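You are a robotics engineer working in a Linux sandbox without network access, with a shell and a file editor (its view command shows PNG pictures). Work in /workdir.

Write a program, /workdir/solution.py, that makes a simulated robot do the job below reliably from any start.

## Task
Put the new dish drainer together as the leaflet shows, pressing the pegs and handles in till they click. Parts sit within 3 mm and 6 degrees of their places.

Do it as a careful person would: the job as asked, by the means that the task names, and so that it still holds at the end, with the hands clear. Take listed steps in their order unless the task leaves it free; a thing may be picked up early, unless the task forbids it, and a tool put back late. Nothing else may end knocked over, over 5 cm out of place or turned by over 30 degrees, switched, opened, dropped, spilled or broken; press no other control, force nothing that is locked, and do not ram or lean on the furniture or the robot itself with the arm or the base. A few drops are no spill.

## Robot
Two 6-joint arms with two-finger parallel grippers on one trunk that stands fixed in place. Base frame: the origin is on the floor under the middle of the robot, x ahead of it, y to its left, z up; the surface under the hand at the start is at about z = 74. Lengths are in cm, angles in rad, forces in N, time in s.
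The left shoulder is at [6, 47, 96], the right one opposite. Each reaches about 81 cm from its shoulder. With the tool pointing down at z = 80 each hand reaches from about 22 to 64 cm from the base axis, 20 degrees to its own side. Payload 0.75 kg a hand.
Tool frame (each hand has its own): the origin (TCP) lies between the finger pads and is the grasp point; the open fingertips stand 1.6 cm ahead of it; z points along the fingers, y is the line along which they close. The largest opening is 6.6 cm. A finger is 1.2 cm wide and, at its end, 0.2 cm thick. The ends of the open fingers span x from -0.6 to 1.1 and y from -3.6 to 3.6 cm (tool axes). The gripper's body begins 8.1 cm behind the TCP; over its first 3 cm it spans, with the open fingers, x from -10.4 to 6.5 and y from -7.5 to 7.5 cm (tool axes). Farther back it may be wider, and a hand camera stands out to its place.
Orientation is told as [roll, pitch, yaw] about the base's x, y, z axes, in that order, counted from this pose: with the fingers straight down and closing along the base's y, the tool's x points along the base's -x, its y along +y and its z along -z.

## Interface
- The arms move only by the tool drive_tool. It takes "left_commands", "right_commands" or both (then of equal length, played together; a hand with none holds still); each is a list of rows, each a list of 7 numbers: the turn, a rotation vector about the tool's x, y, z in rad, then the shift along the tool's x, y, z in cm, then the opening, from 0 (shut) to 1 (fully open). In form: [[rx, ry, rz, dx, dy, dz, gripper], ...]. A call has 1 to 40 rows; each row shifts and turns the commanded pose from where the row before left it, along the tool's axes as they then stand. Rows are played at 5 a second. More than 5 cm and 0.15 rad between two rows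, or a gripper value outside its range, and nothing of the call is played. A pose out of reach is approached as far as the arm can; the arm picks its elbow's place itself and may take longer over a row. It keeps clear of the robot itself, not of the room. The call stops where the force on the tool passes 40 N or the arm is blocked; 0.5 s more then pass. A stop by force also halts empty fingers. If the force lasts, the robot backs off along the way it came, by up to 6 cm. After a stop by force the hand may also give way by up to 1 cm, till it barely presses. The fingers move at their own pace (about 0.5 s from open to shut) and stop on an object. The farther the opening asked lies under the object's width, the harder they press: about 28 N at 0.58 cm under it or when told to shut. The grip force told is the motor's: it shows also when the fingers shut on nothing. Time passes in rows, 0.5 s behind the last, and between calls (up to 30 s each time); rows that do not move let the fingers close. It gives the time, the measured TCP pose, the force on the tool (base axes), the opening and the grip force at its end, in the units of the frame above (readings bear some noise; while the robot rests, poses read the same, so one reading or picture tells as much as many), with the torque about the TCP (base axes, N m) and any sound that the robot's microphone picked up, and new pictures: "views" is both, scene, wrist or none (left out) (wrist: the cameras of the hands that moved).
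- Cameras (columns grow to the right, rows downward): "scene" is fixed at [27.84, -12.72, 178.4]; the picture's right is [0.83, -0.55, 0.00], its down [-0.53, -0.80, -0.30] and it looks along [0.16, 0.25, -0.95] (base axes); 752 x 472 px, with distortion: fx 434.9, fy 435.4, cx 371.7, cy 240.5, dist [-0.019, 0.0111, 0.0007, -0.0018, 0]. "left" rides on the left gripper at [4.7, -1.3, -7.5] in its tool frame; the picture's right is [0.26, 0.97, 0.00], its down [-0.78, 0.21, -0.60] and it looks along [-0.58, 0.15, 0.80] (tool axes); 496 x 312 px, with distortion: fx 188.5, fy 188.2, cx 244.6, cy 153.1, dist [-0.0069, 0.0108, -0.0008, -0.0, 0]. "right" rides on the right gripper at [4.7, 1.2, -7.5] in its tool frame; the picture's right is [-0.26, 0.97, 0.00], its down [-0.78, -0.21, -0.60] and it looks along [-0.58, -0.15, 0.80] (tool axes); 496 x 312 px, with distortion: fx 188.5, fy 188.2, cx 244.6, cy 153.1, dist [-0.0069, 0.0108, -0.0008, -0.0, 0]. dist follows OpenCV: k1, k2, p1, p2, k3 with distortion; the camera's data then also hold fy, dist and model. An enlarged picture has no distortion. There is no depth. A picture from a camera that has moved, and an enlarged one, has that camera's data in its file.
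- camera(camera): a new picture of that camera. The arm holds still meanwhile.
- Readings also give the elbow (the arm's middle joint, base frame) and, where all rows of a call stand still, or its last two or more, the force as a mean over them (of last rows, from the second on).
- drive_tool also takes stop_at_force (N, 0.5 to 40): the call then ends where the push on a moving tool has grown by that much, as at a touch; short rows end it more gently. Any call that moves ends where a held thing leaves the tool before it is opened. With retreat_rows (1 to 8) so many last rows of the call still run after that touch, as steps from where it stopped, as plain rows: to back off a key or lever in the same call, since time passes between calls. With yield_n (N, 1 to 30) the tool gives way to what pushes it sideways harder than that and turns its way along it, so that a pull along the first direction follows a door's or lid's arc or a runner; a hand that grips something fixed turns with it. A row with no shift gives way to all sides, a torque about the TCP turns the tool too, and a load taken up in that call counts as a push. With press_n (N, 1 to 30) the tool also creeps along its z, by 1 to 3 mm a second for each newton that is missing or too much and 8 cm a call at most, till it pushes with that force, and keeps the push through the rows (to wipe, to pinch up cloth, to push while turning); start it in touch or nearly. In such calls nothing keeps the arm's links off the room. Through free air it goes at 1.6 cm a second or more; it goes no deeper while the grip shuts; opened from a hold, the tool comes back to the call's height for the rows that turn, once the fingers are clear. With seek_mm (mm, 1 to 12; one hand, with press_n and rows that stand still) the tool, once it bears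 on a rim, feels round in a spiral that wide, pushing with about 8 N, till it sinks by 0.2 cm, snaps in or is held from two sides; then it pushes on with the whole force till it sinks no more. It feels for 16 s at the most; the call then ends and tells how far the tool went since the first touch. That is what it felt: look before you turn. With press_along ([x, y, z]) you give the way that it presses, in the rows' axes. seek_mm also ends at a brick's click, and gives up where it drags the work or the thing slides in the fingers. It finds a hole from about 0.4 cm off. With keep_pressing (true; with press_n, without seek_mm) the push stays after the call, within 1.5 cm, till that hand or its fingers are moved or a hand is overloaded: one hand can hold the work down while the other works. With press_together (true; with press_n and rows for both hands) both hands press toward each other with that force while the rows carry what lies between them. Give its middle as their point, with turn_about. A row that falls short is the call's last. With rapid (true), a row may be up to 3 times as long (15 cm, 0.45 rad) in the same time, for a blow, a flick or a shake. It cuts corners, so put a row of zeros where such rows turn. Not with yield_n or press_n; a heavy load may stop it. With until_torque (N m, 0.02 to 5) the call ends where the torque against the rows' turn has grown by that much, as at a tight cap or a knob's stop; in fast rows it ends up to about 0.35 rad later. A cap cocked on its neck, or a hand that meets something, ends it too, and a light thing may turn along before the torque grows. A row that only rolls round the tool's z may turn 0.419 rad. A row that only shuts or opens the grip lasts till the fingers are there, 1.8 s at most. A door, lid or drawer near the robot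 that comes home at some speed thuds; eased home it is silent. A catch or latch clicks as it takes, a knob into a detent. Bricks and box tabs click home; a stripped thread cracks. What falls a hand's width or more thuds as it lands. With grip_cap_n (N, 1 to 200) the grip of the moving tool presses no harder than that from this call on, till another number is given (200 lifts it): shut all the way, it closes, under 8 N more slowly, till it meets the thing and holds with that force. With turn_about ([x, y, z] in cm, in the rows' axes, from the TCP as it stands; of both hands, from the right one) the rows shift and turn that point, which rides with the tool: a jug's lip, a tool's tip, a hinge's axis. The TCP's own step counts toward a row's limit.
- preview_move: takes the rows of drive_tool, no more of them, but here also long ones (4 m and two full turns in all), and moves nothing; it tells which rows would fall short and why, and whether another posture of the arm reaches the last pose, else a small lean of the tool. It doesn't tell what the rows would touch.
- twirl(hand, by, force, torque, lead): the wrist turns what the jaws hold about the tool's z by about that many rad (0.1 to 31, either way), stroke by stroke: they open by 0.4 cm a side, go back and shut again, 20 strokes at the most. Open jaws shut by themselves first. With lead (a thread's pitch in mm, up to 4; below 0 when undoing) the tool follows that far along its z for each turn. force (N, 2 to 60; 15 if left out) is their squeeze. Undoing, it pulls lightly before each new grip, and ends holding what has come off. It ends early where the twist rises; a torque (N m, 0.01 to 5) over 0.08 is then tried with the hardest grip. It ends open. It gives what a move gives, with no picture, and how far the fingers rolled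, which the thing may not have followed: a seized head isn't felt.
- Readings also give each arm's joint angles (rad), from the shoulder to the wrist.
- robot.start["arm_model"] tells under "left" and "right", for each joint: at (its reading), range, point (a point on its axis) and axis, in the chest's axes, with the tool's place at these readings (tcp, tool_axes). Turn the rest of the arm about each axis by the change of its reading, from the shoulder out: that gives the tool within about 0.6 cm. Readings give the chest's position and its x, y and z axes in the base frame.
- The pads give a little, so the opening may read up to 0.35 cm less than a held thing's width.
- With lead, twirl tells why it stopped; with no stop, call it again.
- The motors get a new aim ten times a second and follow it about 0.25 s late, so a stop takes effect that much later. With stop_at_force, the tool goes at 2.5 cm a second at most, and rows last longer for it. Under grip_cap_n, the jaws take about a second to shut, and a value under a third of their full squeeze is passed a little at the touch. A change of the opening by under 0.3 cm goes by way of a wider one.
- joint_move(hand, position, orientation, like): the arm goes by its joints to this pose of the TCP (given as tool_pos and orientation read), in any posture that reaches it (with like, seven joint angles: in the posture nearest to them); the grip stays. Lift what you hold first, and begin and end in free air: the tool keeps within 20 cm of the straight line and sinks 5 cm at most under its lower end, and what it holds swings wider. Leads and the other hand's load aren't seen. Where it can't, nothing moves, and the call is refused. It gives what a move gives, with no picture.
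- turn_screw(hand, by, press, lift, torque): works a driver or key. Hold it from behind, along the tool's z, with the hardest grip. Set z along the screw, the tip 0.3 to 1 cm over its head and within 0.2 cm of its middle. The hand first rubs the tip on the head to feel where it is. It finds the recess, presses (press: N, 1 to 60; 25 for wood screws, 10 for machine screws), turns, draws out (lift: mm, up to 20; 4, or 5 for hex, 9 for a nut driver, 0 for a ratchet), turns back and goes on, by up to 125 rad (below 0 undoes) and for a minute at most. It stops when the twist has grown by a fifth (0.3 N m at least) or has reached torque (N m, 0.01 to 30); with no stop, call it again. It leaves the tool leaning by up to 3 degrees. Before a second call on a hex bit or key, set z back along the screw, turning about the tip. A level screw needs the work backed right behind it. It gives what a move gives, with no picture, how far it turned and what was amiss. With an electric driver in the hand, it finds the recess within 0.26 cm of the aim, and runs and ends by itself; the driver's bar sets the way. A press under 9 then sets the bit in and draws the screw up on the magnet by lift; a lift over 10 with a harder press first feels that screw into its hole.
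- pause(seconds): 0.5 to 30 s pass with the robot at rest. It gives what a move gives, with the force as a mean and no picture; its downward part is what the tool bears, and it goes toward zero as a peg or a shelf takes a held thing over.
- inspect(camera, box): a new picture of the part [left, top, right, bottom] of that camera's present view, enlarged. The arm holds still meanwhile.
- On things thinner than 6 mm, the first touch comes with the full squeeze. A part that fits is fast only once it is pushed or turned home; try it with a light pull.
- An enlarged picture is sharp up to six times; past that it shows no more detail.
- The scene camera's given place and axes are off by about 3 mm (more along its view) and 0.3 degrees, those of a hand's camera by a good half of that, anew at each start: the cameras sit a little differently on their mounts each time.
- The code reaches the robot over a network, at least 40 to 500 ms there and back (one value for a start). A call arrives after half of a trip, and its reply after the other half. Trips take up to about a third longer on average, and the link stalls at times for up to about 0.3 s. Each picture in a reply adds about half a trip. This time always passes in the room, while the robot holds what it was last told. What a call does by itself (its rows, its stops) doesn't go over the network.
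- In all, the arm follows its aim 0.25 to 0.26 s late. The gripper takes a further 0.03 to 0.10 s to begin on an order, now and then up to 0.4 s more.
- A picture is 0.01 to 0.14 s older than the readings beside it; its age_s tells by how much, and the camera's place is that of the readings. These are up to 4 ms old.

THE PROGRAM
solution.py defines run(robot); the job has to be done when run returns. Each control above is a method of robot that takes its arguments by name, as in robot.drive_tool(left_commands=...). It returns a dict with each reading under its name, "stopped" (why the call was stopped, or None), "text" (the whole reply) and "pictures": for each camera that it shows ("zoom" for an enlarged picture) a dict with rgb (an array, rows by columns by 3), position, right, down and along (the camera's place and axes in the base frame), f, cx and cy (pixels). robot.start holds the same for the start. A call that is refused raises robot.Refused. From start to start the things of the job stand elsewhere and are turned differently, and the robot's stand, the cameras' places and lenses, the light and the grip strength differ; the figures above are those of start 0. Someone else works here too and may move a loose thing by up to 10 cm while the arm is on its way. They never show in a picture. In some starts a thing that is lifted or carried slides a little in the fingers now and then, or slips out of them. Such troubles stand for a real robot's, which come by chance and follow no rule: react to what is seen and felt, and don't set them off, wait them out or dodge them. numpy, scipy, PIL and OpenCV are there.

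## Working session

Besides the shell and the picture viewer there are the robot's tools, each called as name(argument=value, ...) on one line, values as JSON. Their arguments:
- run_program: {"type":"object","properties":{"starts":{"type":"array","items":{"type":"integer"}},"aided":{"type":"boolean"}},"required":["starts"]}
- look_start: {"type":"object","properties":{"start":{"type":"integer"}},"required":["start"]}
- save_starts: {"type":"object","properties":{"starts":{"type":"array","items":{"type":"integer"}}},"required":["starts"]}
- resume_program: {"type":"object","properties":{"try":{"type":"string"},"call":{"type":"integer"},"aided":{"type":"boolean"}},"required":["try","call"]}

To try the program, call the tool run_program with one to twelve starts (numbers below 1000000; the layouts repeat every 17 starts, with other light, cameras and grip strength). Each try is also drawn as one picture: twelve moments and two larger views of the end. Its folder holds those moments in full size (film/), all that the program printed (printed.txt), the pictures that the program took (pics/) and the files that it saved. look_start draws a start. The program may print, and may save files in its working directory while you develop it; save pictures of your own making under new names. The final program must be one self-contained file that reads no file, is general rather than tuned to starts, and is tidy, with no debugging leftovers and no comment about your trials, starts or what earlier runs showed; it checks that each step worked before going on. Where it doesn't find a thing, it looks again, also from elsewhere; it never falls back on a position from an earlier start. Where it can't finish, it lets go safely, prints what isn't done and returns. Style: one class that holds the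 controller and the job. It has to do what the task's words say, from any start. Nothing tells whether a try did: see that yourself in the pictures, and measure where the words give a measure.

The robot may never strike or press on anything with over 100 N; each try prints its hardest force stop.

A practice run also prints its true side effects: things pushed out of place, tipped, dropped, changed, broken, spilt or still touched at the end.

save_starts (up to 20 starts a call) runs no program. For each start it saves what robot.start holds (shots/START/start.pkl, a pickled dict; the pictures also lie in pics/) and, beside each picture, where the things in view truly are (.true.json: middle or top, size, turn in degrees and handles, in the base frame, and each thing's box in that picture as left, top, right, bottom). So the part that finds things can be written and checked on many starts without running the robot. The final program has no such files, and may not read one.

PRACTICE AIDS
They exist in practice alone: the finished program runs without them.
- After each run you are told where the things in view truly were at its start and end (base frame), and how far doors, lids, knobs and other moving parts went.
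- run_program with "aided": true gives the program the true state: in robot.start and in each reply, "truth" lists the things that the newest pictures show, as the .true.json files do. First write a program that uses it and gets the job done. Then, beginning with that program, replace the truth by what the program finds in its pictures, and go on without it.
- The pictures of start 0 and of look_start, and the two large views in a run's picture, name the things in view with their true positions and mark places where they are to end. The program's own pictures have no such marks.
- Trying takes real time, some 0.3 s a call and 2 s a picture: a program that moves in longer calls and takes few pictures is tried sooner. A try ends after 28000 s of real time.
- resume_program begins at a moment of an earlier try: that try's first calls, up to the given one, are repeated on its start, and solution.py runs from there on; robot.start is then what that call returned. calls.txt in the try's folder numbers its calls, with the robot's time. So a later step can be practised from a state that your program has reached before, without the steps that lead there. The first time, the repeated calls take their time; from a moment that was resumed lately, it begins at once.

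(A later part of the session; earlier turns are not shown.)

View /workdir/ends041.png

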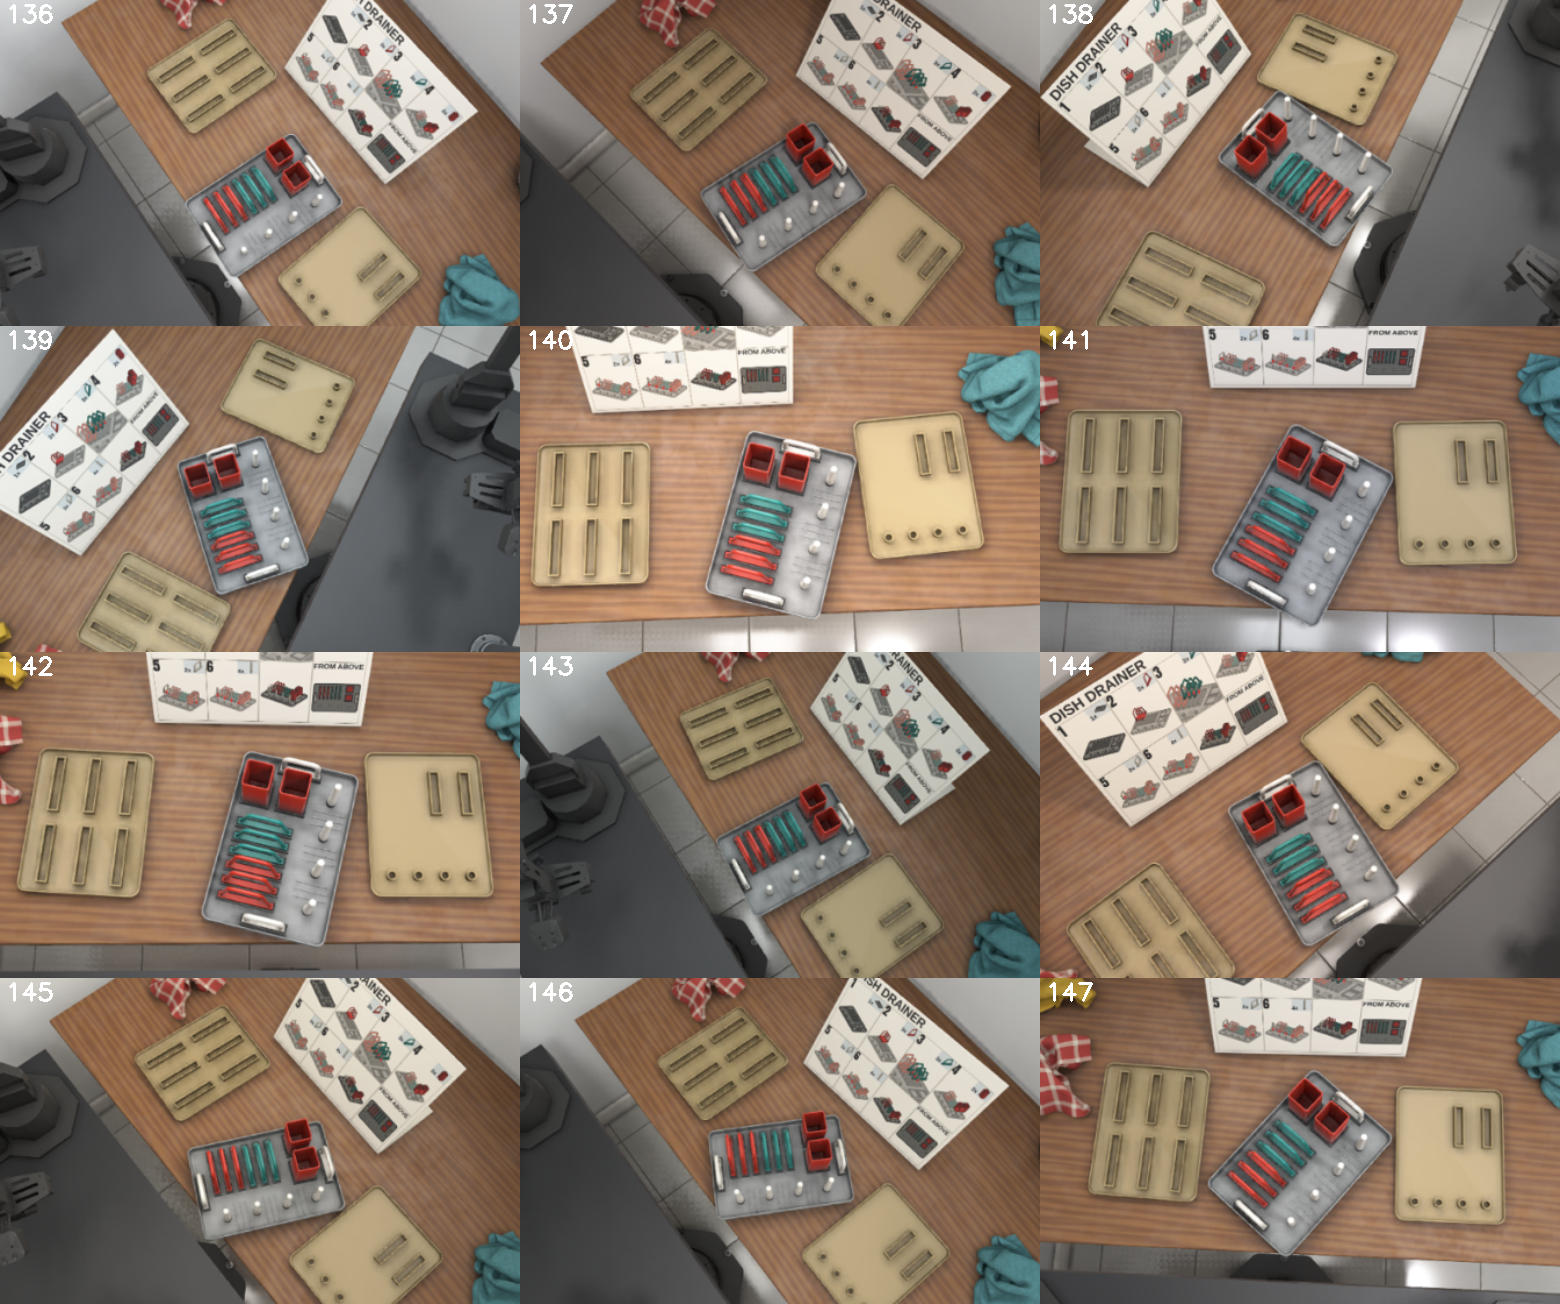

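View /workdir/runs/041_start140/film.png

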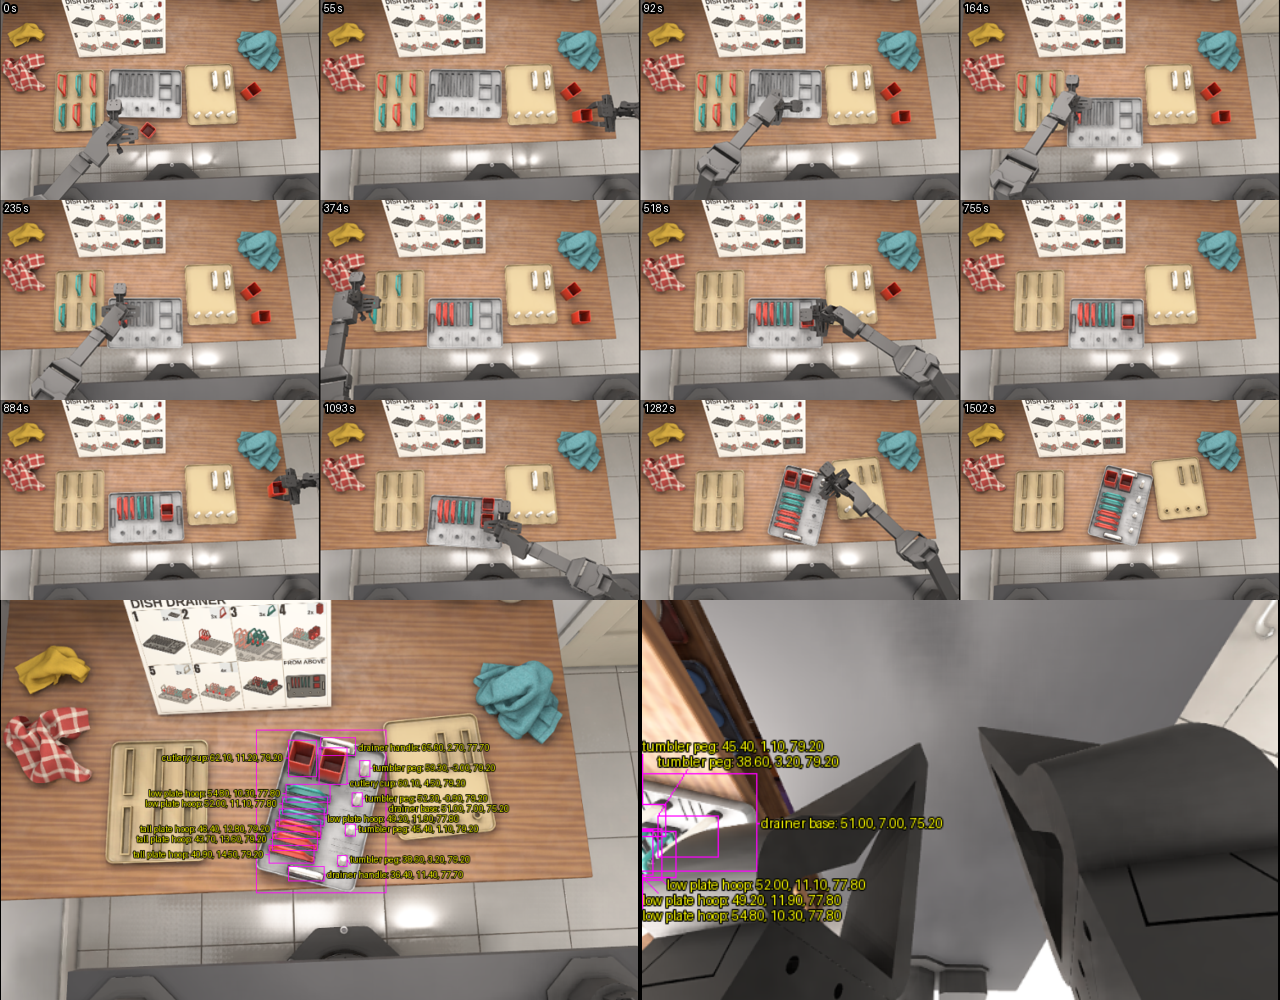

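View /workdir/runs/041_start143/film.png

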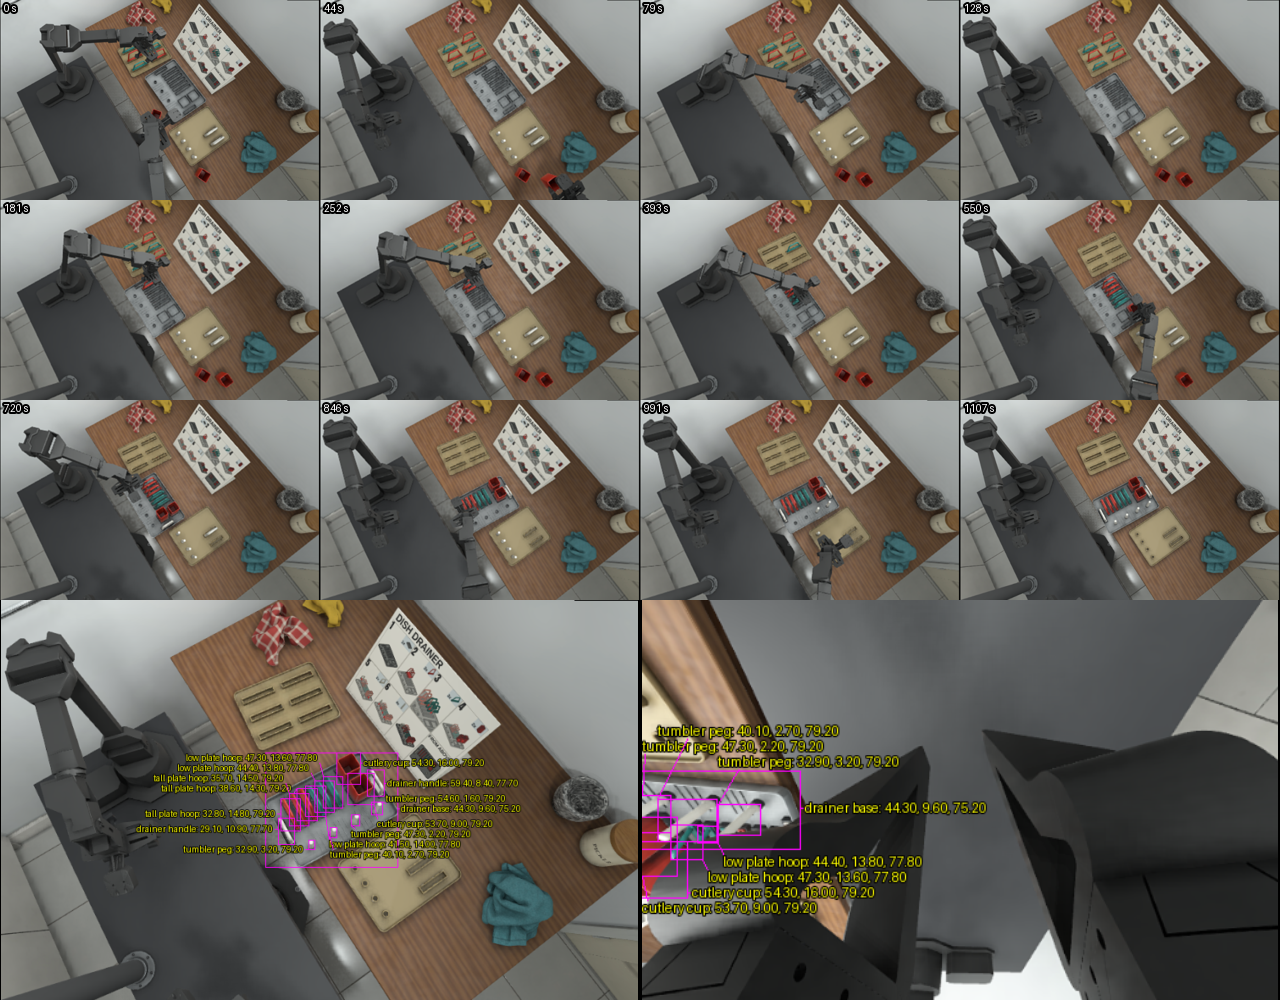

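```bash
cd /workdir; sed -n 1205,1220p solution.py; sed -n 1716,1760p solution.py; for d in runs/040_* runs/041_*; do echo "$d: $(tr '\n' '|' < $d/printed.txt)"; done
```

```text
        """What it costs the arm to come down to these poses from so high above them."""
        reads = self.skewed(hand, tools, -1)
        costs, near = strain(hand, lifted(reads, lift), margin), reads[..., 0, 3] < 31
        costs[near] += 50 * (body_gap(reads[near]) < 0)
        return costs

    def listen(self, reply):
        """Keeps track of the catches, which snap as they take and pop as they let go. A sound is put down to the part nearest to a hand."""
        for sound in re.findall("snap|click|pop", reply["text"]):
            parts = [p for p in self.parts if p.kind in CLICKING and p.host in ("base", *SHOULDER) and p.clicked == (sound == "pop")]
            if parts:
                part = min(parts, key=lambda p: min(math.dist(self.place_of(p)[:2, 3], self.tool(hand)[:2, 3]) for hand in SHOULDER))
                part.clicked, part.sure = not part.clicked, False
        return reply

    def drive(self, hand, aims):

    def press_home(self, hand, part, host, place, aside=(0, 0)):
        """Presses the part down till it clicks or is seen on the socket's floor; tells whether it stands in the socket."""
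        clicks, here = part.kind in CLICKING and host == "base", self.offset(part, place)
        part.touched = True
        for force in (6, 9, 12, 15, 18) if clicks else (4, 6, 8):
            if self.ease(hand, part, place):
                return True
            if self.one_end_in(part, here):
                aside = self.rock_in(hand, part, place, here)
            elif not clicks and here[2] > 0.2:
                self.go(hand, self.aim(part, place, max(-0.1, here[2] - 0.6), aside), pace=0.25)
            self.bear(hand, force, self.aim(part, place, 0, aside))
            if not part.clicked and (part.kind != "peg" or force > 9):
                here = self.seen_offset(hand, part, host, place)
                astray = here[2] > 0.9 or abs(here[3]) > 0.12 or math.hypot(*here[:2]) > 0.9
                if (not clicks and here[2] < 0.3) or (astray and not self.one_end_in(part, here)):
                    break
        if clicks and not part.clicked and here[2] < 0.2:
            self.tug(hand, part, place)
        return self.ease(hand, part, place) or self.stands_in(part, place)

    def tug(self, hand, part, place):
        """Tries a part that has come down without a sound with a light pull: if its catch has taken, the base comes along."""
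        part.clicked = True
        self.relax(hand)
        self.go(hand, lifted(self.tool(hand), 0.8), pace=0.2)
        steps = grid([0], [0], np.arange(0, 1, 0.1), [0], [0], [0])
        E, score = register(self.wrist_view(hand), self.group("base"), (), place, [0.2, 0.2, 1.0, 0.03, 0.03, 0.02], steps)
        part.clicked = part.clicked and score > 0.4 and self.offset(part, E @ place)[2] < 0.3
        self.go(hand, self.aim(part, place, 0), pace=0.2)

    def stands_in(self, part, place):
        """Whether the part is so deep in the socket at this place that it would stand alone."""
        return part.clicked or (np.abs(self.offset(part, place)[:3]) < (1.5, 0.4, 0.75)).all()

    def ease(self, hand, part, place):
        """Sets a part that has clicked upright under a light push; tells whether its catch holds."""
        for _ in range(2):
            if part.clicked:
                self.bear(hand, 3, self.aim(part, place, 0))
        return part.clicked

    def stand(self, hand, part, place):
        """Lowers the held part till it rests at this place."""
runs/040_start124: The drainer is put together.|
runs/040_start125: the cup is not where it was|The drainer is put together.|
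runs/040_start126: The drainer is put together.|
runs/040_start127: The drainer is put together.|
runs/040_start128: The drainer is put together.|
runs/040_start129: the left arm was stopped: stopped in row 13 (left hand): the held thing left the tool; the commanded pose is now the measured one|the tall hoop has slipped out of the fingers|The drainer is put together.|
runs/040_start130: the left arm was stopped: stopped in row 16 (left hand): the held thing left the tool; the commanded pose is now the measured one|the low hoop has slipped out of the fingers|the cup is not where it was|The drainer is put together.|
runs/040_start131: The drainer is put together.|
runs/040_start132: the cup is not where it was|The drainer is put together.|
runs/040_start133: The drainer is put together.|
runs/040_start134: The drainer is put together.|
runs/040_start135: The drainer is put together.|
runs/041_start136: The drainer is put together.|
runs/041_start137: The drainer is put together.|
runs/041_start138: The drainer is put together.|
runs/041_start139: The drainer is put together.|
runs/041_start140: the cup is not where it was|the base is not where it was|it cannot be seen how the cup lies in the fingers|The drainer is put together.|
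runs/041_start141: the cup is not where it was|The drainer is put together.|
runs/041_start142: The drainer is put together.|
runs/041_start143: the base is not where it was|the pegs' tray is not where it was|The drainer is put together.|
runs/041_start144: The drainer is put together.|
runs/041_start145: The drainer is put together.|
runs/041_start146: The drainer is put together.|
runs/041_start147: the left arm was stopped: stopped in row 18 (left hand): the held thing left the tool; the commanded pose is now the measured one|the tall hoop has slipped out of the fingers|the fallen tall hoop is not where it was seen|The drainer is put together.|
```

```bash
cd /workdir; ls runs/041_start140/pics | head -20; ls runs/041_start140/pics | wc -l; ls runs/041_start140/pics | grep -c scene; sed -n 222,262p solution.py; sed -n 650,975p solution.py
```

```text
000_left.json
000_left.png
000_right.json
000_right.png
000_scene.json
000_scene.png
001_zoom.json
001_zoom.png
002_zoom.json
002_zoom.png
007_zoom.json
007_zoom.png
008_zoom.json
008_zoom.png
009_zoom.json
009_zoom.png
012_zoom.json
012_zoom.png
014_zoom.json
014_zoom.png
362
2
    return shape([np.array(rows)])


TABLE_Z, FLOOR_Z, MOUTH_Z, BAR_Z, RIM = 74.0, 0.4, 1.6, 1.42, 0.27
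QUARTER = math.pi / 2

# Where the parts go, in the leaflet's order: kind, place on the base (x toward the cups) and turn.
SEATS = ([("tall", -11.8 + 2.9 * k, 4.2, QUARTER) for k in range(3)] + [("low", -11.8 + 2.9 * k, 4.2, QUARTER) for k in range(3, 6)]
         + [("cup", 9.5, y, 0) for y in (0.2, 7.2)] + [("handle", x, 0, QUARTER) for x in (-15.2, 15.2)]
         + [("peg", x, -7.2, 0) for x in (-10.8, -3.6, 3.6, 10.8)])
SOCKET = dict(tall=(1.0, 5.6, 0), low=(1.0, 5.6, 0), cup=(3.01, 3.01, 0), handle=(1.0, 4.4, 0), peg=(0.95, 0.95, 0.95))

# Where the packing trays hold them.
HOLDERS = dict(hoop_tray=[("tall" if (x > 0) == (y != 0) else "low", x, y) for x in (-7, 7) for y in (-7, 0, 7)],
               peg_tray=[("handle", 6, y) for y in (-2, -8)] + [("peg", -10.5, y) for y in (-7.5, -2.5, 2.5, 7.5)])
HOLDER = dict(tall=(5.68, 1.06, 0), low=(5.68, 1.06, 0), handle=(4.47, 1.06, 0), peg=(0.94, 0.94, 0.94))

SHAPES = dict(base=dish_shape((17, 11.5, 1.65), 2.22, [((x, y), SOCKET[kind]) for kind, x, y, _ in SEATS]),
              tall=hoop_shape(9.28, 1.05, RED), low=hoop_shape(6.5, 1.0, TEAL), handle=handle_shape(), peg=peg_shape(), cup=cup_shape(), fingers=fingers_shape(),
              **{tray: dish_shape((14.5, 11.5, 1.8), 1.3, [((x, y), HOLDER[kind]) for kind, x, y in held]) for tray, held in HOLDERS.items()})


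# ---------------------------------------------------------------- pictures


def make_view(picture):
    """An undistorted picture with its camera's pose and the channels in which edges are sought."""
    T = np.eye(4)
    T[:3, :3] = Rotation.from_matrix(np.column_stack([picture[k] for k in ("right", "down", "along")])).as_matrix()
    T[:3, 3] = picture["position"]
    rgb = picture["rgb"].astype(np.float32)
    r, g, b = cv2.split(rgb)
    channels = [np.log(0.4 * g + 0.6 * b + 30),
                1.5 * np.clip((r - g) / (r + g + 20), 0.1, 0.6),
                1.5 * np.clip((g - r) / (r + g + 20), 0.0, 0.5),
                np.log(r + 30),
                4 * np.log(b + 200) - 2 * np.log(r + 200),
                2 * np.log(r + 30) - 1.2 * np.log(b + 30)]
    return SimpleNamespace(T=T, f=picture["f"], centre=np.array([picture["cx"], picture["cy"]]), rgb=rgb,
                           channels=channels, slopes={}, hidden=np.zeros(r.shape, np.uint8), fingers=None)

CELL = 0.5
MAP_X, MAP_Y = np.arange(12, 88, CELL), np.arange(-66, 70, CELL)
PLANAR = [1.5, 1.5, 0.02, 0.001, 0.001, 0.1]


def from_above(view, image, height):
    """An image of the view, laid out on the map's cells at this height over the table."""
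    pixels = project(view, grid(MAP_X, MAP_Y, [TABLE_Z + height]))[0].reshape(len(MAP_X), -1, 2)
    return cv2.remap(image.astype(np.float32), pixels.astype(np.float32), None, cv2.INTER_LINEAR)


def colours(view):
    """Masks of the view's wood, greys, tray colour, red and teal. The wood's own colour sets the white balance."""
    r, g, b = cv2.split(np.log(cv2.GaussianBlur(view.rgb, (0, 0), 0.7) + 8))
    warm, yellow = r - g, g - b
    brown = (warm > 0.2) & (warm < 0.6) & (yellow > 0.1)
    warm, yellow = warm - np.median(warm[brown]) + 0.35, yellow - np.median(yellow[brown]) + 0.25
    light = np.exp(g - np.median(g[brown]))
    red, teal = (warm > 0.7) | ((warm > 0.14) & (yellow < 0.1) & (light < 0.65)), warm < -0.3
    return SimpleNamespace(wood=(warm > 0.24) & ~red & (yellow > 0.1), grey=(np.abs(warm) < 0.14) & (np.abs(yellow) < 0.13),
                           tray=(warm < 0.23) & ~teal & (yellow > 0.17), red=red, teal=teal, light=light)


def table_edge(view, masks):
    """How far ahead the table begins."""
    middle = np.abs(MAP_Y) < 55
    wood = from_above(view, masks.wood * masks.light, 0)[:, middle].mean(1)
    rise = wood[3:] - wood[:-3]
    return float(MAP_X[np.argmax(rise[: len(rise) * 2 // 5])] + 1.5 * CELL)


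def peaks(scores, count, apart):
    """The best few cells (x, y, layer) of scores (layer, x, y) that lie apart from each other."""
    layers, best, found = scores.argmax(0), scores.max(0), []
    for _ in range(count):
        i, j = np.unravel_index(np.argmax(best), best.shape)
        found.append((MAP_X[i], MAP_Y[j], layers[i, j]))
        best[np.hypot(MAP_X[:, None] - MAP_X[i], MAP_Y - MAP_Y[j]) < apart] = -9
    return found


def dish_guesses(view, masks, kind, edge):
    """Poses on the table at which a patch of the dish's colour and size lies, either way round."""
    own = masks.grey if kind == "base" else masks.tray
    patch = from_above(view, np.where(view.hidden, 0.4, own + 0.5 * (masks.red | masks.teal)), 1.0) * (MAP_X[:, None] > BODY_ENDS[0])
    half = SHAPES[kind].edges[:, :2].max(0)
    cells, yaws, scores = grid(span(23, CELL), span(23, CELL), [0]), np.radians(np.arange(0, 180, 4)), []
    for yaw in yaws:
        out = (np.abs(carry(flat(0, 0, 0, -yaw), cells)[:, :2]) - half).max(1).reshape(int(math.sqrt(len(cells))), -1)
        inside, border, around = out < 0, (out < 0) & (out > -2), (out > 0) & (out < 2)
        kernel = 0.5 * inside / inside.sum() + 0.5 * border / border.sum() - 0.7 * around / around.sum()
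        scores.append(cv2.filter2D(patch, -1, kernel.astype(np.float32)) - (MAP_X[:, None] < edge + 4))
    return [flat(x, y, TABLE_Z, yaws[k] + flip) for x, y, k in peaks(np.array(scores), 3, 12) for flip in (0, math.pi)]


def cup_guesses(view, masks):
    """Places at which something red of a cup's size stands."""
    layers = [cv2.blur(from_above(view, masks.red, height), (9, 9)) for height in (1.0, 3.5, 6.0, 8.8)]
    beyond = np.minimum(*[cv2.blur(from_above(view, masks.red, height), (9, 9)) for height in (-5.0, 14.5)])
    scores = 0.5 * np.mean(layers, axis=0) + 0.5 * np.min(layers, axis=0) - 0.1 * beyond
    return [(x, y) for x, y, _ in peaks(scores[None], 6, 5.5) if scores[MAP_X == x, MAP_Y == y] > 0.45]


def fit_flat(view, host, contents, T, others=(), shift=1.5, turn=0.07, slack=2):
    """Lays a thing that stands on the table, with what it holds, on a view of the scene camera."""
    things = [(host, T, -1)] + [(kind, T @ at, 1.15) for kind, at in contents]
    steps = grid(*[span(shift, max(0.3, shift / 10))] * 2, [0], [0], [0], span(turn, 0.025 if contents or host != "cup" else 0.1))
    E, score = register(view, things, others, T, PLANAR, steps, slack)
    T = E @ T
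    shown = 1 - lookup(view.hidden, project(view, carry(T, SHAPES[host].edges[:, :3]))[0], 1).mean()
    return flat(*T[:3, 3], yaw_of(T)), score * min(1, shown / 0.4)


def find_dish(view, masks, name, contents, last, edge):
    """The pose of the base or of a tray, sought first where it last stood, then round that place, then anywhere; and how well it fits."""
    fits = [fit_flat(view, name, contents, T) for T in last]
    if not fits or fits[0][1] < 0.5:
        fits += [fit_flat(view, name, contents, T, (), 4.5, 0.25, 3) for T in last]
    if not fits or fits[-1][1] < 0.5:
        for T in dish_guesses(view, masks, name, edge):
            fits.append(fit_flat(view, name, contents, T))
            if fits[-1][1] > 0.5:
                break
    return max(fits, key=lambda fit: fit[1])


def distances(cells):
    """How far each cell of the map lies from these cells; inside them it is negative."""
    cells = cv2.morphologyEx(cells.astype(np.uint8), cv2.MORPH_OPEN, np.ones((4, 4), np.uint8))
    return CELL * (cv2.distanceTransform(1 - cells, cv2.DIST_L2, 5) - cv2.distanceTransform(cells, cv2.DIST_L2, 5))


def ground(view, masks, things, edge):
    """Two maps: how far each cell lies from anything but these things (kind, pose), and how far bare table is seen round it.

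    Greys near the table's edge are the floor's or the robot's. What is not seen counts as free only in the table's front part.
    """
    known = np.zeros_like(view.hidden)
    for kind, T in things:
        paint_hull(known, project(view, carry(T, np.vstack([SHAPES[kind].edges[:, :3], SHAPES[kind].rods[:, :3]])))[0])
    strange = from_above(view, ~masks.wood & (grown(known, 4) == 0) & (masks.light > 0.3), 0) > 0.5
    unseen = [from_above(view, view.hidden == 0, height) < 0.5 for height in (0, 9.5)]
    floor = (grown((from_above(view, masks.grey, 0) > 0.5).astype(np.uint8), 2) > 0) & (MAP_X[:, None] < edge + 25)
    ahead = MAP_X[:, None] - edge
    return distances(np.where(unseen[0], ahead > 42, strange & ~floor & (ahead > 2))), distances(strange | unseen[0] | unseen[1] | (ahead < 0))


# ---------------------------------------------------------------- grasps

# Per kind: height of the grip on the part, its width there, the opening to come with and the one to let go with.
GRIP = dict(tall=(8.95, 0.7, 2.8, 1.3), low=(6.15, 0.7, 2.8, 1.2), handle=(6.0, 0.9, 3.0, 1.6), peg=(7.2, 1.2, 3.4, 2.4), cup=(7.4, 5.2, 6.6, 6.1))
OUTLINES = {kind: np.vstack([SHAPES[kind].balls[:, :3], *SHAPES[kind].blocks]) for kind in GRIP}
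TALL = {kind: OUTLINES[kind][:, 2].max() for kind in GRIP}
CLICKING, ARCHES = ("handle", "peg"), ("tall", "low", "handle")
# The turns after which a part looks the same.
SYMMETRIES = {kind: np.array([flat(0, 0, 0, 2 * math.pi * k / count) for k in range(count)])
              for kind, count in dict(tall=2, low=2, handle=2, peg=12, cup=4).items()}
# The point between the pads, in the tool's axes, at which parts are gripped.
PINCH = np.array([0.25, 0, 0.7])
# Parts travel this far above their seats.
CARRY = 10.9


def grasps(kind):
    """Tool poses in the part's frame by style and turn, and a cost for each style. The tool leans with its camera's side down."""
    styles = grid([0, 0.2, 0.36, 0.5, 0.64][kind == "handle":], [0, -0.12, 0.12] if kind in ("tall", "low") else [0])
    poses = [SYMMETRIES[kind] @ pose((0 if kind == "peg" else -2.4 * lean, 0, GRIP[kind][0]), (roll, 0, 0))
             @ pose(turn=(0, -lean, 0)) @ TOOL_DOWN @ pose(-PINCH) for lean, roll in styles]
    return np.array(poses), 0.5 * styles[:, 0] + 12 * styles[:, 0] ** 4 + np.abs(styles[:, 1])


GRASPS = {kind: grasps(kind) for kind in GRIP}

# The base is moved by a grip across its rim and the wall of an empty socket: place, turn and width of such grips.
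RIM_GRIPS = [(x, -8.875, 0, 5.25) for x in (-10.8, -3.6, 3.6, 10.8)] + [(x, 0, QUARTER, 2.8) for x in (-15.6, 15.6)] + [(9.5, 10.665, 0, 1.67)]
# For each way to hold the base: the tool's pose in the base's frame, the width and the lean.
HOLDS = [(flat(x, y, 0.75, turn + flip) @ pose((0, 0, 0.6 * lean), (0, -lean, 0)) @ TOOL_DOWN @ pose((-0.25, 0, -1.6)), width, lean)
         for x, y, turn, width in RIM_GRIPS for flip in (0, math.pi) for lean in (0, 0.35)]


def seat_pose(seat):
    _, x, y, turn = seat
    return flat(x, y, FLOOR_Z, turn)


def balls_of(things):
    """Balls (centre, radius) that cover the upper parts of these things (kind, pose)."""
    return np.vstack([np.zeros((0, 4))] + [np.column_stack([carry(T, SHAPES[kind].balls[:, :3]), SHAPES[kind].balls[:, 3]]) for kind, T in things])


def lowest(kind, T):
    return carry(T, OUTLINES[kind])[:, 2].min()


def squeeze(gaps):
    return (np.maximum(1.2 - gaps, 0) / 0.9) ** 2 + 20 * (gaps < 0)


def crowding(tools, opening, balls):
    """For each of the tool's poses, a cost for the hand's coming near the balls."""
    return squeeze(np.reshape([clearance(T, opening, balls) for T in tools.reshape(-1, 4, 4)], tools.shape[:-2]))


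# ---------------------------------------------------------------- where the base should stand

SHIFT_STEP, TURN_STEP, TURNS = 1.25, math.pi / 24, 48
NEVER = 1e4


def over_table(poses, points):
    """Where points of a level frame lie (pose, point, x and y) at each of its poses."""
    return np.tensordot(poses[:, :2, [0, 1, 3]], np.column_stack([points[:, :2], np.ones(len(points))]), (2, 1)).transpose(0, 2, 1)


def at_cells(image, points):
    """A map's values under the points."""
    i = np.clip((points[..., 0] - MAP_X[0]) / CELL + 0.5, 0, len(MAP_X) - 1).astype(int)
    j = np.clip((points[..., 1] - MAP_Y[0]) / CELL + 0.5, 0, len(MAP_Y) - 1).astype(int)
    return image[i, j]


def gaps_to(T, half, radius):
    """How far each cell of the map lies outside a rounded rectangle."""
    out = np.abs(carry(inverse(T), grid(MAP_X, MAP_Y, [0]))[:, :2]) - half + radius
    return (np.linalg.norm(out.clip(0), axis=1) + out.max(1).clip(None, 0) - radius).reshape(len(MAP_X), -1)


def far_from(point):
    return np.hypot(MAP_X[:, None] - point[0], MAP_Y - point[1])


def height_map(balls, trays):
    """For each cell, the height that the hand has to stay above."""
    heights = np.zeros((len(MAP_X), len(MAP_Y)), np.float32)
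    for T in trays:
        heights[gaps_to(T, (14.5, 11.5), 1.8) < 0.2] = TABLE_Z + 1.5
    for x, y, z, radius in balls[np.argsort(balls[:, 2])]:
        centre = round((y - MAP_Y[0]) / CELL), round((x - MAP_X[0]) / CELL)
        cv2.circle(heights, centre, round((radius + 1.3) / CELL), z + radius + 0.8, -1)
    return heights


def bumps(bases, tool, opening, heights):
    """At which poses of the base the hand, at this pose in the base's frame, comes under the heights."""
    out = opening / 2
    points = carry(tool, np.vstack([grid([0.25], [-out - 0.3, out + 0.3], [1.5]), grid([-1.3, 1.8], [-out - 1.3, out + 1.3], [-1.3]),
                                    grid([-2.4, 0, 2.9], [-out - 4.4, -out - 2, out + 2, out + 4.4], [-4.1]),
                                    grid([-2.7, 3.2], span(7.5, 2.5), [-6.5]), grid([6.7], span(3.4, 2.2), [-6.4]), grid([6.5], span(7.5, 2.5), [-8.1])]))
    points = points[TABLE_Z + points[:, 2] < heights.max()]
    return (TABLE_Z + points[:, 2] < at_cells(heights, over_table(bases, points))).any(1)


def base_lattice(base, trays, gaps, bounds, cups, edge):
    """The poses that the base can take: poses, the present one's number, pairs of neighbours, the cost of each such move and of each pose.

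    gaps, bounds and cups: maps of the distances to what it should not touch, to what it must stay out of, and to the cups.
    It costs most to brush a tray on a way toward that tray's middle, for the base would take it along.
    """
    xs, ys = base[0, 3] + span(30, SHIFT_STEP), base[1, 3] + span(30, SHIFT_STEP)
    xs = xs[(xs >= min(edge + 9, base[0, 3])) & (xs <= max(edge + 30, base[0, 3]))]
    cells = grid(xs, ys, yaw_of(base) + TURN_STEP * np.arange(TURNS))
    poses = np.tile(np.eye(4), (len(cells), 1, 1))
    poses[:, :3, :3] = Rotation.from_rotvec(cells[:, 2:] * UP).as_matrix()
    poses[:, :3, 3] = cells * [1, 1, 0] + TABLE_Z * UP
    outlines = over_table(poses, ring(17, 11.5, 1.65, 1.5)[0])
    gap, bound = at_cells(gaps, outlines).min(1), at_cells(bounds, outlines).min(1)
    here = np.argmin(np.abs(poses - base).sum((1, 2)))
    free = bound >= min(0, bound[here])
    number = np.where(free, np.cumsum(free) - 1, -1).reshape(len(xs), len(ys), TURNS)
    overhang = np.maximum(edge - outlines[free, :, 0].min(1), 0)
    unease = 0.1 * np.maximum(0.8 - gap[free], 0) + 0.002 * overhang ** 2
    toll = 1 + np.maximum(1.2 - gap[free], 0) ** 2 + 1.5 * (at_cells(cups, outlines[free]).min(1) < 2) + 0.015 * overhang ** 2
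    padded, pairs, costs = np.pad(number, ((1, 1), (1, 1), (0, 0)), constant_values=-1), [], []
    for i, j, k in np.delete(grid(*[[-1, 0, 1]] * 3), 13, axis=0):
        other = np.roll(padded, (i, j, k), (0, 1, 2))[1:-1, 1:-1]
        both = (number >= 0) & (other >= 0)
        pairs.append(np.column_stack([number[both], other[both]]))
        costs.append(0.012 * math.hypot(SHIFT_STEP * i, SHIFT_STEP * j, 14 * TURN_STEP * k) * toll[pairs[-1]].sum(1))
    pairs, costs, outlines = np.vstack(pairs), np.concatenate(costs), outlines[free]
    for T in trays:
        near, far = at_cells(gaps_to(T, (14.5, 11.5), 1.8), outlines), np.linalg.norm(outlines - T[:2, 3], axis=2)
        point = near.argmin(1)[pairs[:, 1]]
        costs += 0.7 * np.maximum(1.4 - near[pairs[:, 1], point], 0) * np.maximum(far[pairs[:, 0], point] - far[pairs[:, 1], point], 0)
    return SimpleNamespace(poses=poses[free], here=number.ravel()[here], pairs=pairs, costs=costs, unease=unease, overhang=overhang)


def hold_graph(lattice, heights, effort):
    """Nodes: each pose of the base, free and then in each hold that a hand can have on it. Links: taking hold, letting go and dragging."""
    count = len(lattice.poses)
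    holds, states, links = [(None, -1)], [np.arange(count)], []
    for hand in SHOULDER:
        for k, (G, width, lean) in enumerate(HOLDS):
            cost = effort(hand, lattice.poses @ G, 0, 1.0)
            able = np.flatnonzero(cost < 1)
            able = able[~bumps(lattice.poses[able], G, width, heights)]
            node = np.full(count, -1)
            node[able] = sum(map(len, states)) + np.arange(len(able))
            ends = able[~bumps(lattice.poses[able], G, width + 1.3, heights)]
            ends_cost = 0.7 + lean + cost[ends]
            pairs = node[lattice.pairs]
            both = (pairs >= 0).all(1)
            links += [np.column_stack([a, b, ends_cost, np.full(len(ends), k)]) for a, b in ((ends, node[ends]), (node[ends], ends))]
            links.append(np.column_stack([pairs[both], lattice.costs[both] * (1 + cost[lattice.pairs[both, 0]]), np.full(both.sum(), k)]))
            holds += [(hand, k)]
            states.append(able)
    return SimpleNamespace(links=np.vstack(links), state=np.concatenate(states), hold=np.repeat(np.arange(len(holds)), list(map(len, states))), holds=holds)


def after_drags(graph, costs, filled):
    """The least cost of each pose if the base may first be dragged, with these seats filled; and the node from which each node is reached."""
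    balls = balls_of([(seat[0], seat_pose(seat)) for seat in filled])
    usable = np.array([clearance(G, width + 1.3, balls) > 0.6 and all(math.dist(seat[1:3], G[:2, 3]) > 3 for seat in filled) for G, width, _ in HOLDS])
    a, b, cost, _ = graph.links[usable[graph.links[:, 3].astype(int)]].T
    source, known, cost = len(graph.state), np.flatnonzero(costs < NEVER), cost * (1 + len(filled) / 14)
    matrix = csr_matrix((np.r_[cost, costs[known] + 1], (np.r_[a, np.full(len(known), source)], np.r_[b, known])), (source + 1,) * 2)
    least, before = dijkstra(matrix, indices=source, return_predecessors=True)
    return least[: len(costs)] - 1, before


def cheapest_course(lattice, graph, steps, filled, seating, reluctance):
    """The drags and seatings that finish the job.

    steps: for each, the orders of (seat, part) that it may be done in. seating gives the cost of one for each pose of the base.
    reluctance: what it costs more to begin with a drag.
    """
    elsewhere = np.arange(len(lattice.poses)) != lattice.here
    costs, history = np.where(elsewhere, np.inf, 0), []
    for orders in steps:
        first, tried = after_drags(graph, costs, filled), []
        if not history:
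            first[0][elsewhere] += reluctance
        for order in orders:
            done, trail = list(filled), []
            for seat, part in order:
                if not trail:
                    mine, before = first
                elif seat[0] in ("tall", "low"):
                    before = None
                else:
                    mine, before = after_drags(graph, mine, done)
                mine = mine + seating(seat, part, done)
                done.append(seat)
                trail.append((seat, part, before))
            tried.append((mine, trail))
        costs, filled = np.min([mine for mine, _ in tried], axis=0), done
        history.append(tried)
    costs = costs + 0.3 * np.maximum(lattice.overhang - 1, 0)
    node, course = int(np.argmin(costs)), []
    for tried in history[::-1] if costs[node] < NEVER else []:
        for seat, part, before in min(tried, key=lambda option: option[0][node])[1][::-1]:
            course.append(SimpleNamespace(seat=seat, part=part, path=[]))
            while before is not None and before[node] < len(graph.state):
                held, node = graph.hold[node], before[node]
                if graph.hold[node] and not held:
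                    hand, k = graph.holds[graph.hold[node]]
                    course.append(SimpleNamespace(seat=None, hand=hand, hold=HOLDS[k], path=[]))
                if graph.hold[node]:
                    course[-1].path.insert(0, lattice.poses[graph.state[node]])
    return course[::-1]


# ---------------------------------------------------------------- parts that have fallen

# The channel in which each kind stands out from what it may lie on, and by how much at least.
STANDS_OUT = dict(tall=(RED, 0.2), cup=(RED, 0.2), low=(TEAL, 0.12), handle=(LIGHT, 0.12), peg=(LIGHT, 0.12))
# The corners of the fingers' roots, of the camera and of the gripper's body, in the tool's axes.
```

```bash
cd /workdir; grep -n "    def " solution.py | sed -n 1,140p
```

```text
1174:    def __init__(self, robot):
1188:    def filled(self):
1193:    def read(self, hand):
1196:    def skewed(self, hand, T, sign=1):
1201:    def tool(self, hand):
1204:    def effort(self, hand, tools, lift, margin=0.0):
1211:    def listen(self, reply):
1220:    def drive(self, hand, aims):
1235:    def track(self, hand, targets, pace, load=0.0):
1248:    def go(self, hand, *targets, pace=3.5, learn=0.0):
1255:    def settle(self, hand, target, point=(0, 0, 0), within=0.2):
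1273:    def bear(self, hand, force, over):
1284:    def lower(self, hand, over, least):
1291:    def resting_aim(self, hand):
1294:    def relax(self, hand):
1297:    def set_opening(self, hand, opening):
1302:    def aloft(self, hand, T):
1307:    def rise(self, hand):
1316:    def gate(self, hand, x, y, z):
1321:    def park(self, hand):
1328:    def travel(self, hand, T):
1340:    def held(self, hand):
1343:    def place_of(self, part):
1348:    def standing(self, *but):
1352:    def group(self, host):
1355:    def look(self, camera, box=None):
1360:    def scene_zoom(self, point, half):
1363:    def scene_view(self):
1369:    def find_mount(self, hand):
1378:    def wrist_view(self, hand, box=WRIST_BOX):
1394:    def look_out(self, hand, frame):
1400:    def look_round(self, hand, missing=()):
1408:    def table_views(self, missing=()):
1418:    def survey(self):
1449:    def find_cups(self, view, masks, cups, zoom):
1464:    def strays(self):
1467:    def due_strays(self):
1472:    def find_stray(self, part):
1486:    def check_guesses(self, part, guesses, middle):
1503:    def grounded(self, part, T, eye):
1513:    def place_stray(self, part, T, eye):
1523:    def side_view(self, point):
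1530:    def locate_held(self, view, part):
1554:    def orient(self, hand, view, things, wide):
1572:    def sight(self, hand, things, wide=False):
1581:    def lose(self, part):
1589:    def check_grip(self, hand):
1595:    def hover(self, hand, T, things):
1602:    def come_over(self, hand, T, things, opening, height):
1609:    def gape(self, part, host):
1612:    def grasp(self, hand, part, G):
1628:    def shut_on(self, hand, part, P, G):
1645:    def aim(self, part, place, height, aside=(0, 0)):
1649:    def offset(self, part, place):
1653:    def seen_offset(self, hand, part, host, place):
1657:    def insert(self, hand, part, host, place):
1679:    def feel_in(self, hand, part, host, place, middle):
1706:    def one_end_in(self, part, here):
1710:    def rock_in(self, hand, part, place, here):
1717:    def press_home(self, hand, part, host, place, aside=(0, 0)):
1738:    def tug(self, hand, part, place):
1748:    def stands_in(self, part, place):
1752:    def ease(self, hand, part, place):
1759:    def stand(self, hand, part, place):
1771:    def put(self, hand, part, host, place):
1781:    def let_go(self, hand, part, host, at):
1790:    def sits(self, hand, part):
1803:    def grasp_costs(self, hand, part, tools, opening):
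1806:    def choose(self, part, places):
1816:    def best_turn(self, hand, part, place):
1822:    def fit(self, seat, part):
1834:    def proper_places(self, part):
1839:    def deliver(self, hand, part):
1853:    def confirm(self, part):
1864:    def revisit(self, part):
1875:    def room(self, part, bases):
1883:    def set_aside(self, cup, course):
1903:    def drag(self, hand, hold, path):
1930:    def handling(self, hand, part, tools):
1943:    def ways_back(self, part):
1965:    def rescue(self, part):
1992:    def sight_stray(self, hand, part):
1999:    def pick_up(self, hand, part, G):
2001:        def above(height):
2019:    def set_down(self, hand, part):
2033:    def plan(self):
2044:        def reach(hand, seat):
2056:        def seating(seat, part, done):
2078:    def in_the_way(self, cup, move):
2082:    def follow(self, course):
2099:    def advance(self):
2120:    def doubtful(self):
2123:    def leave_seated(self, hand):
2129:    def withdraw(self, hand):
2137:    def attempt(self, step, *arguments):
2147:    def run(self):
```

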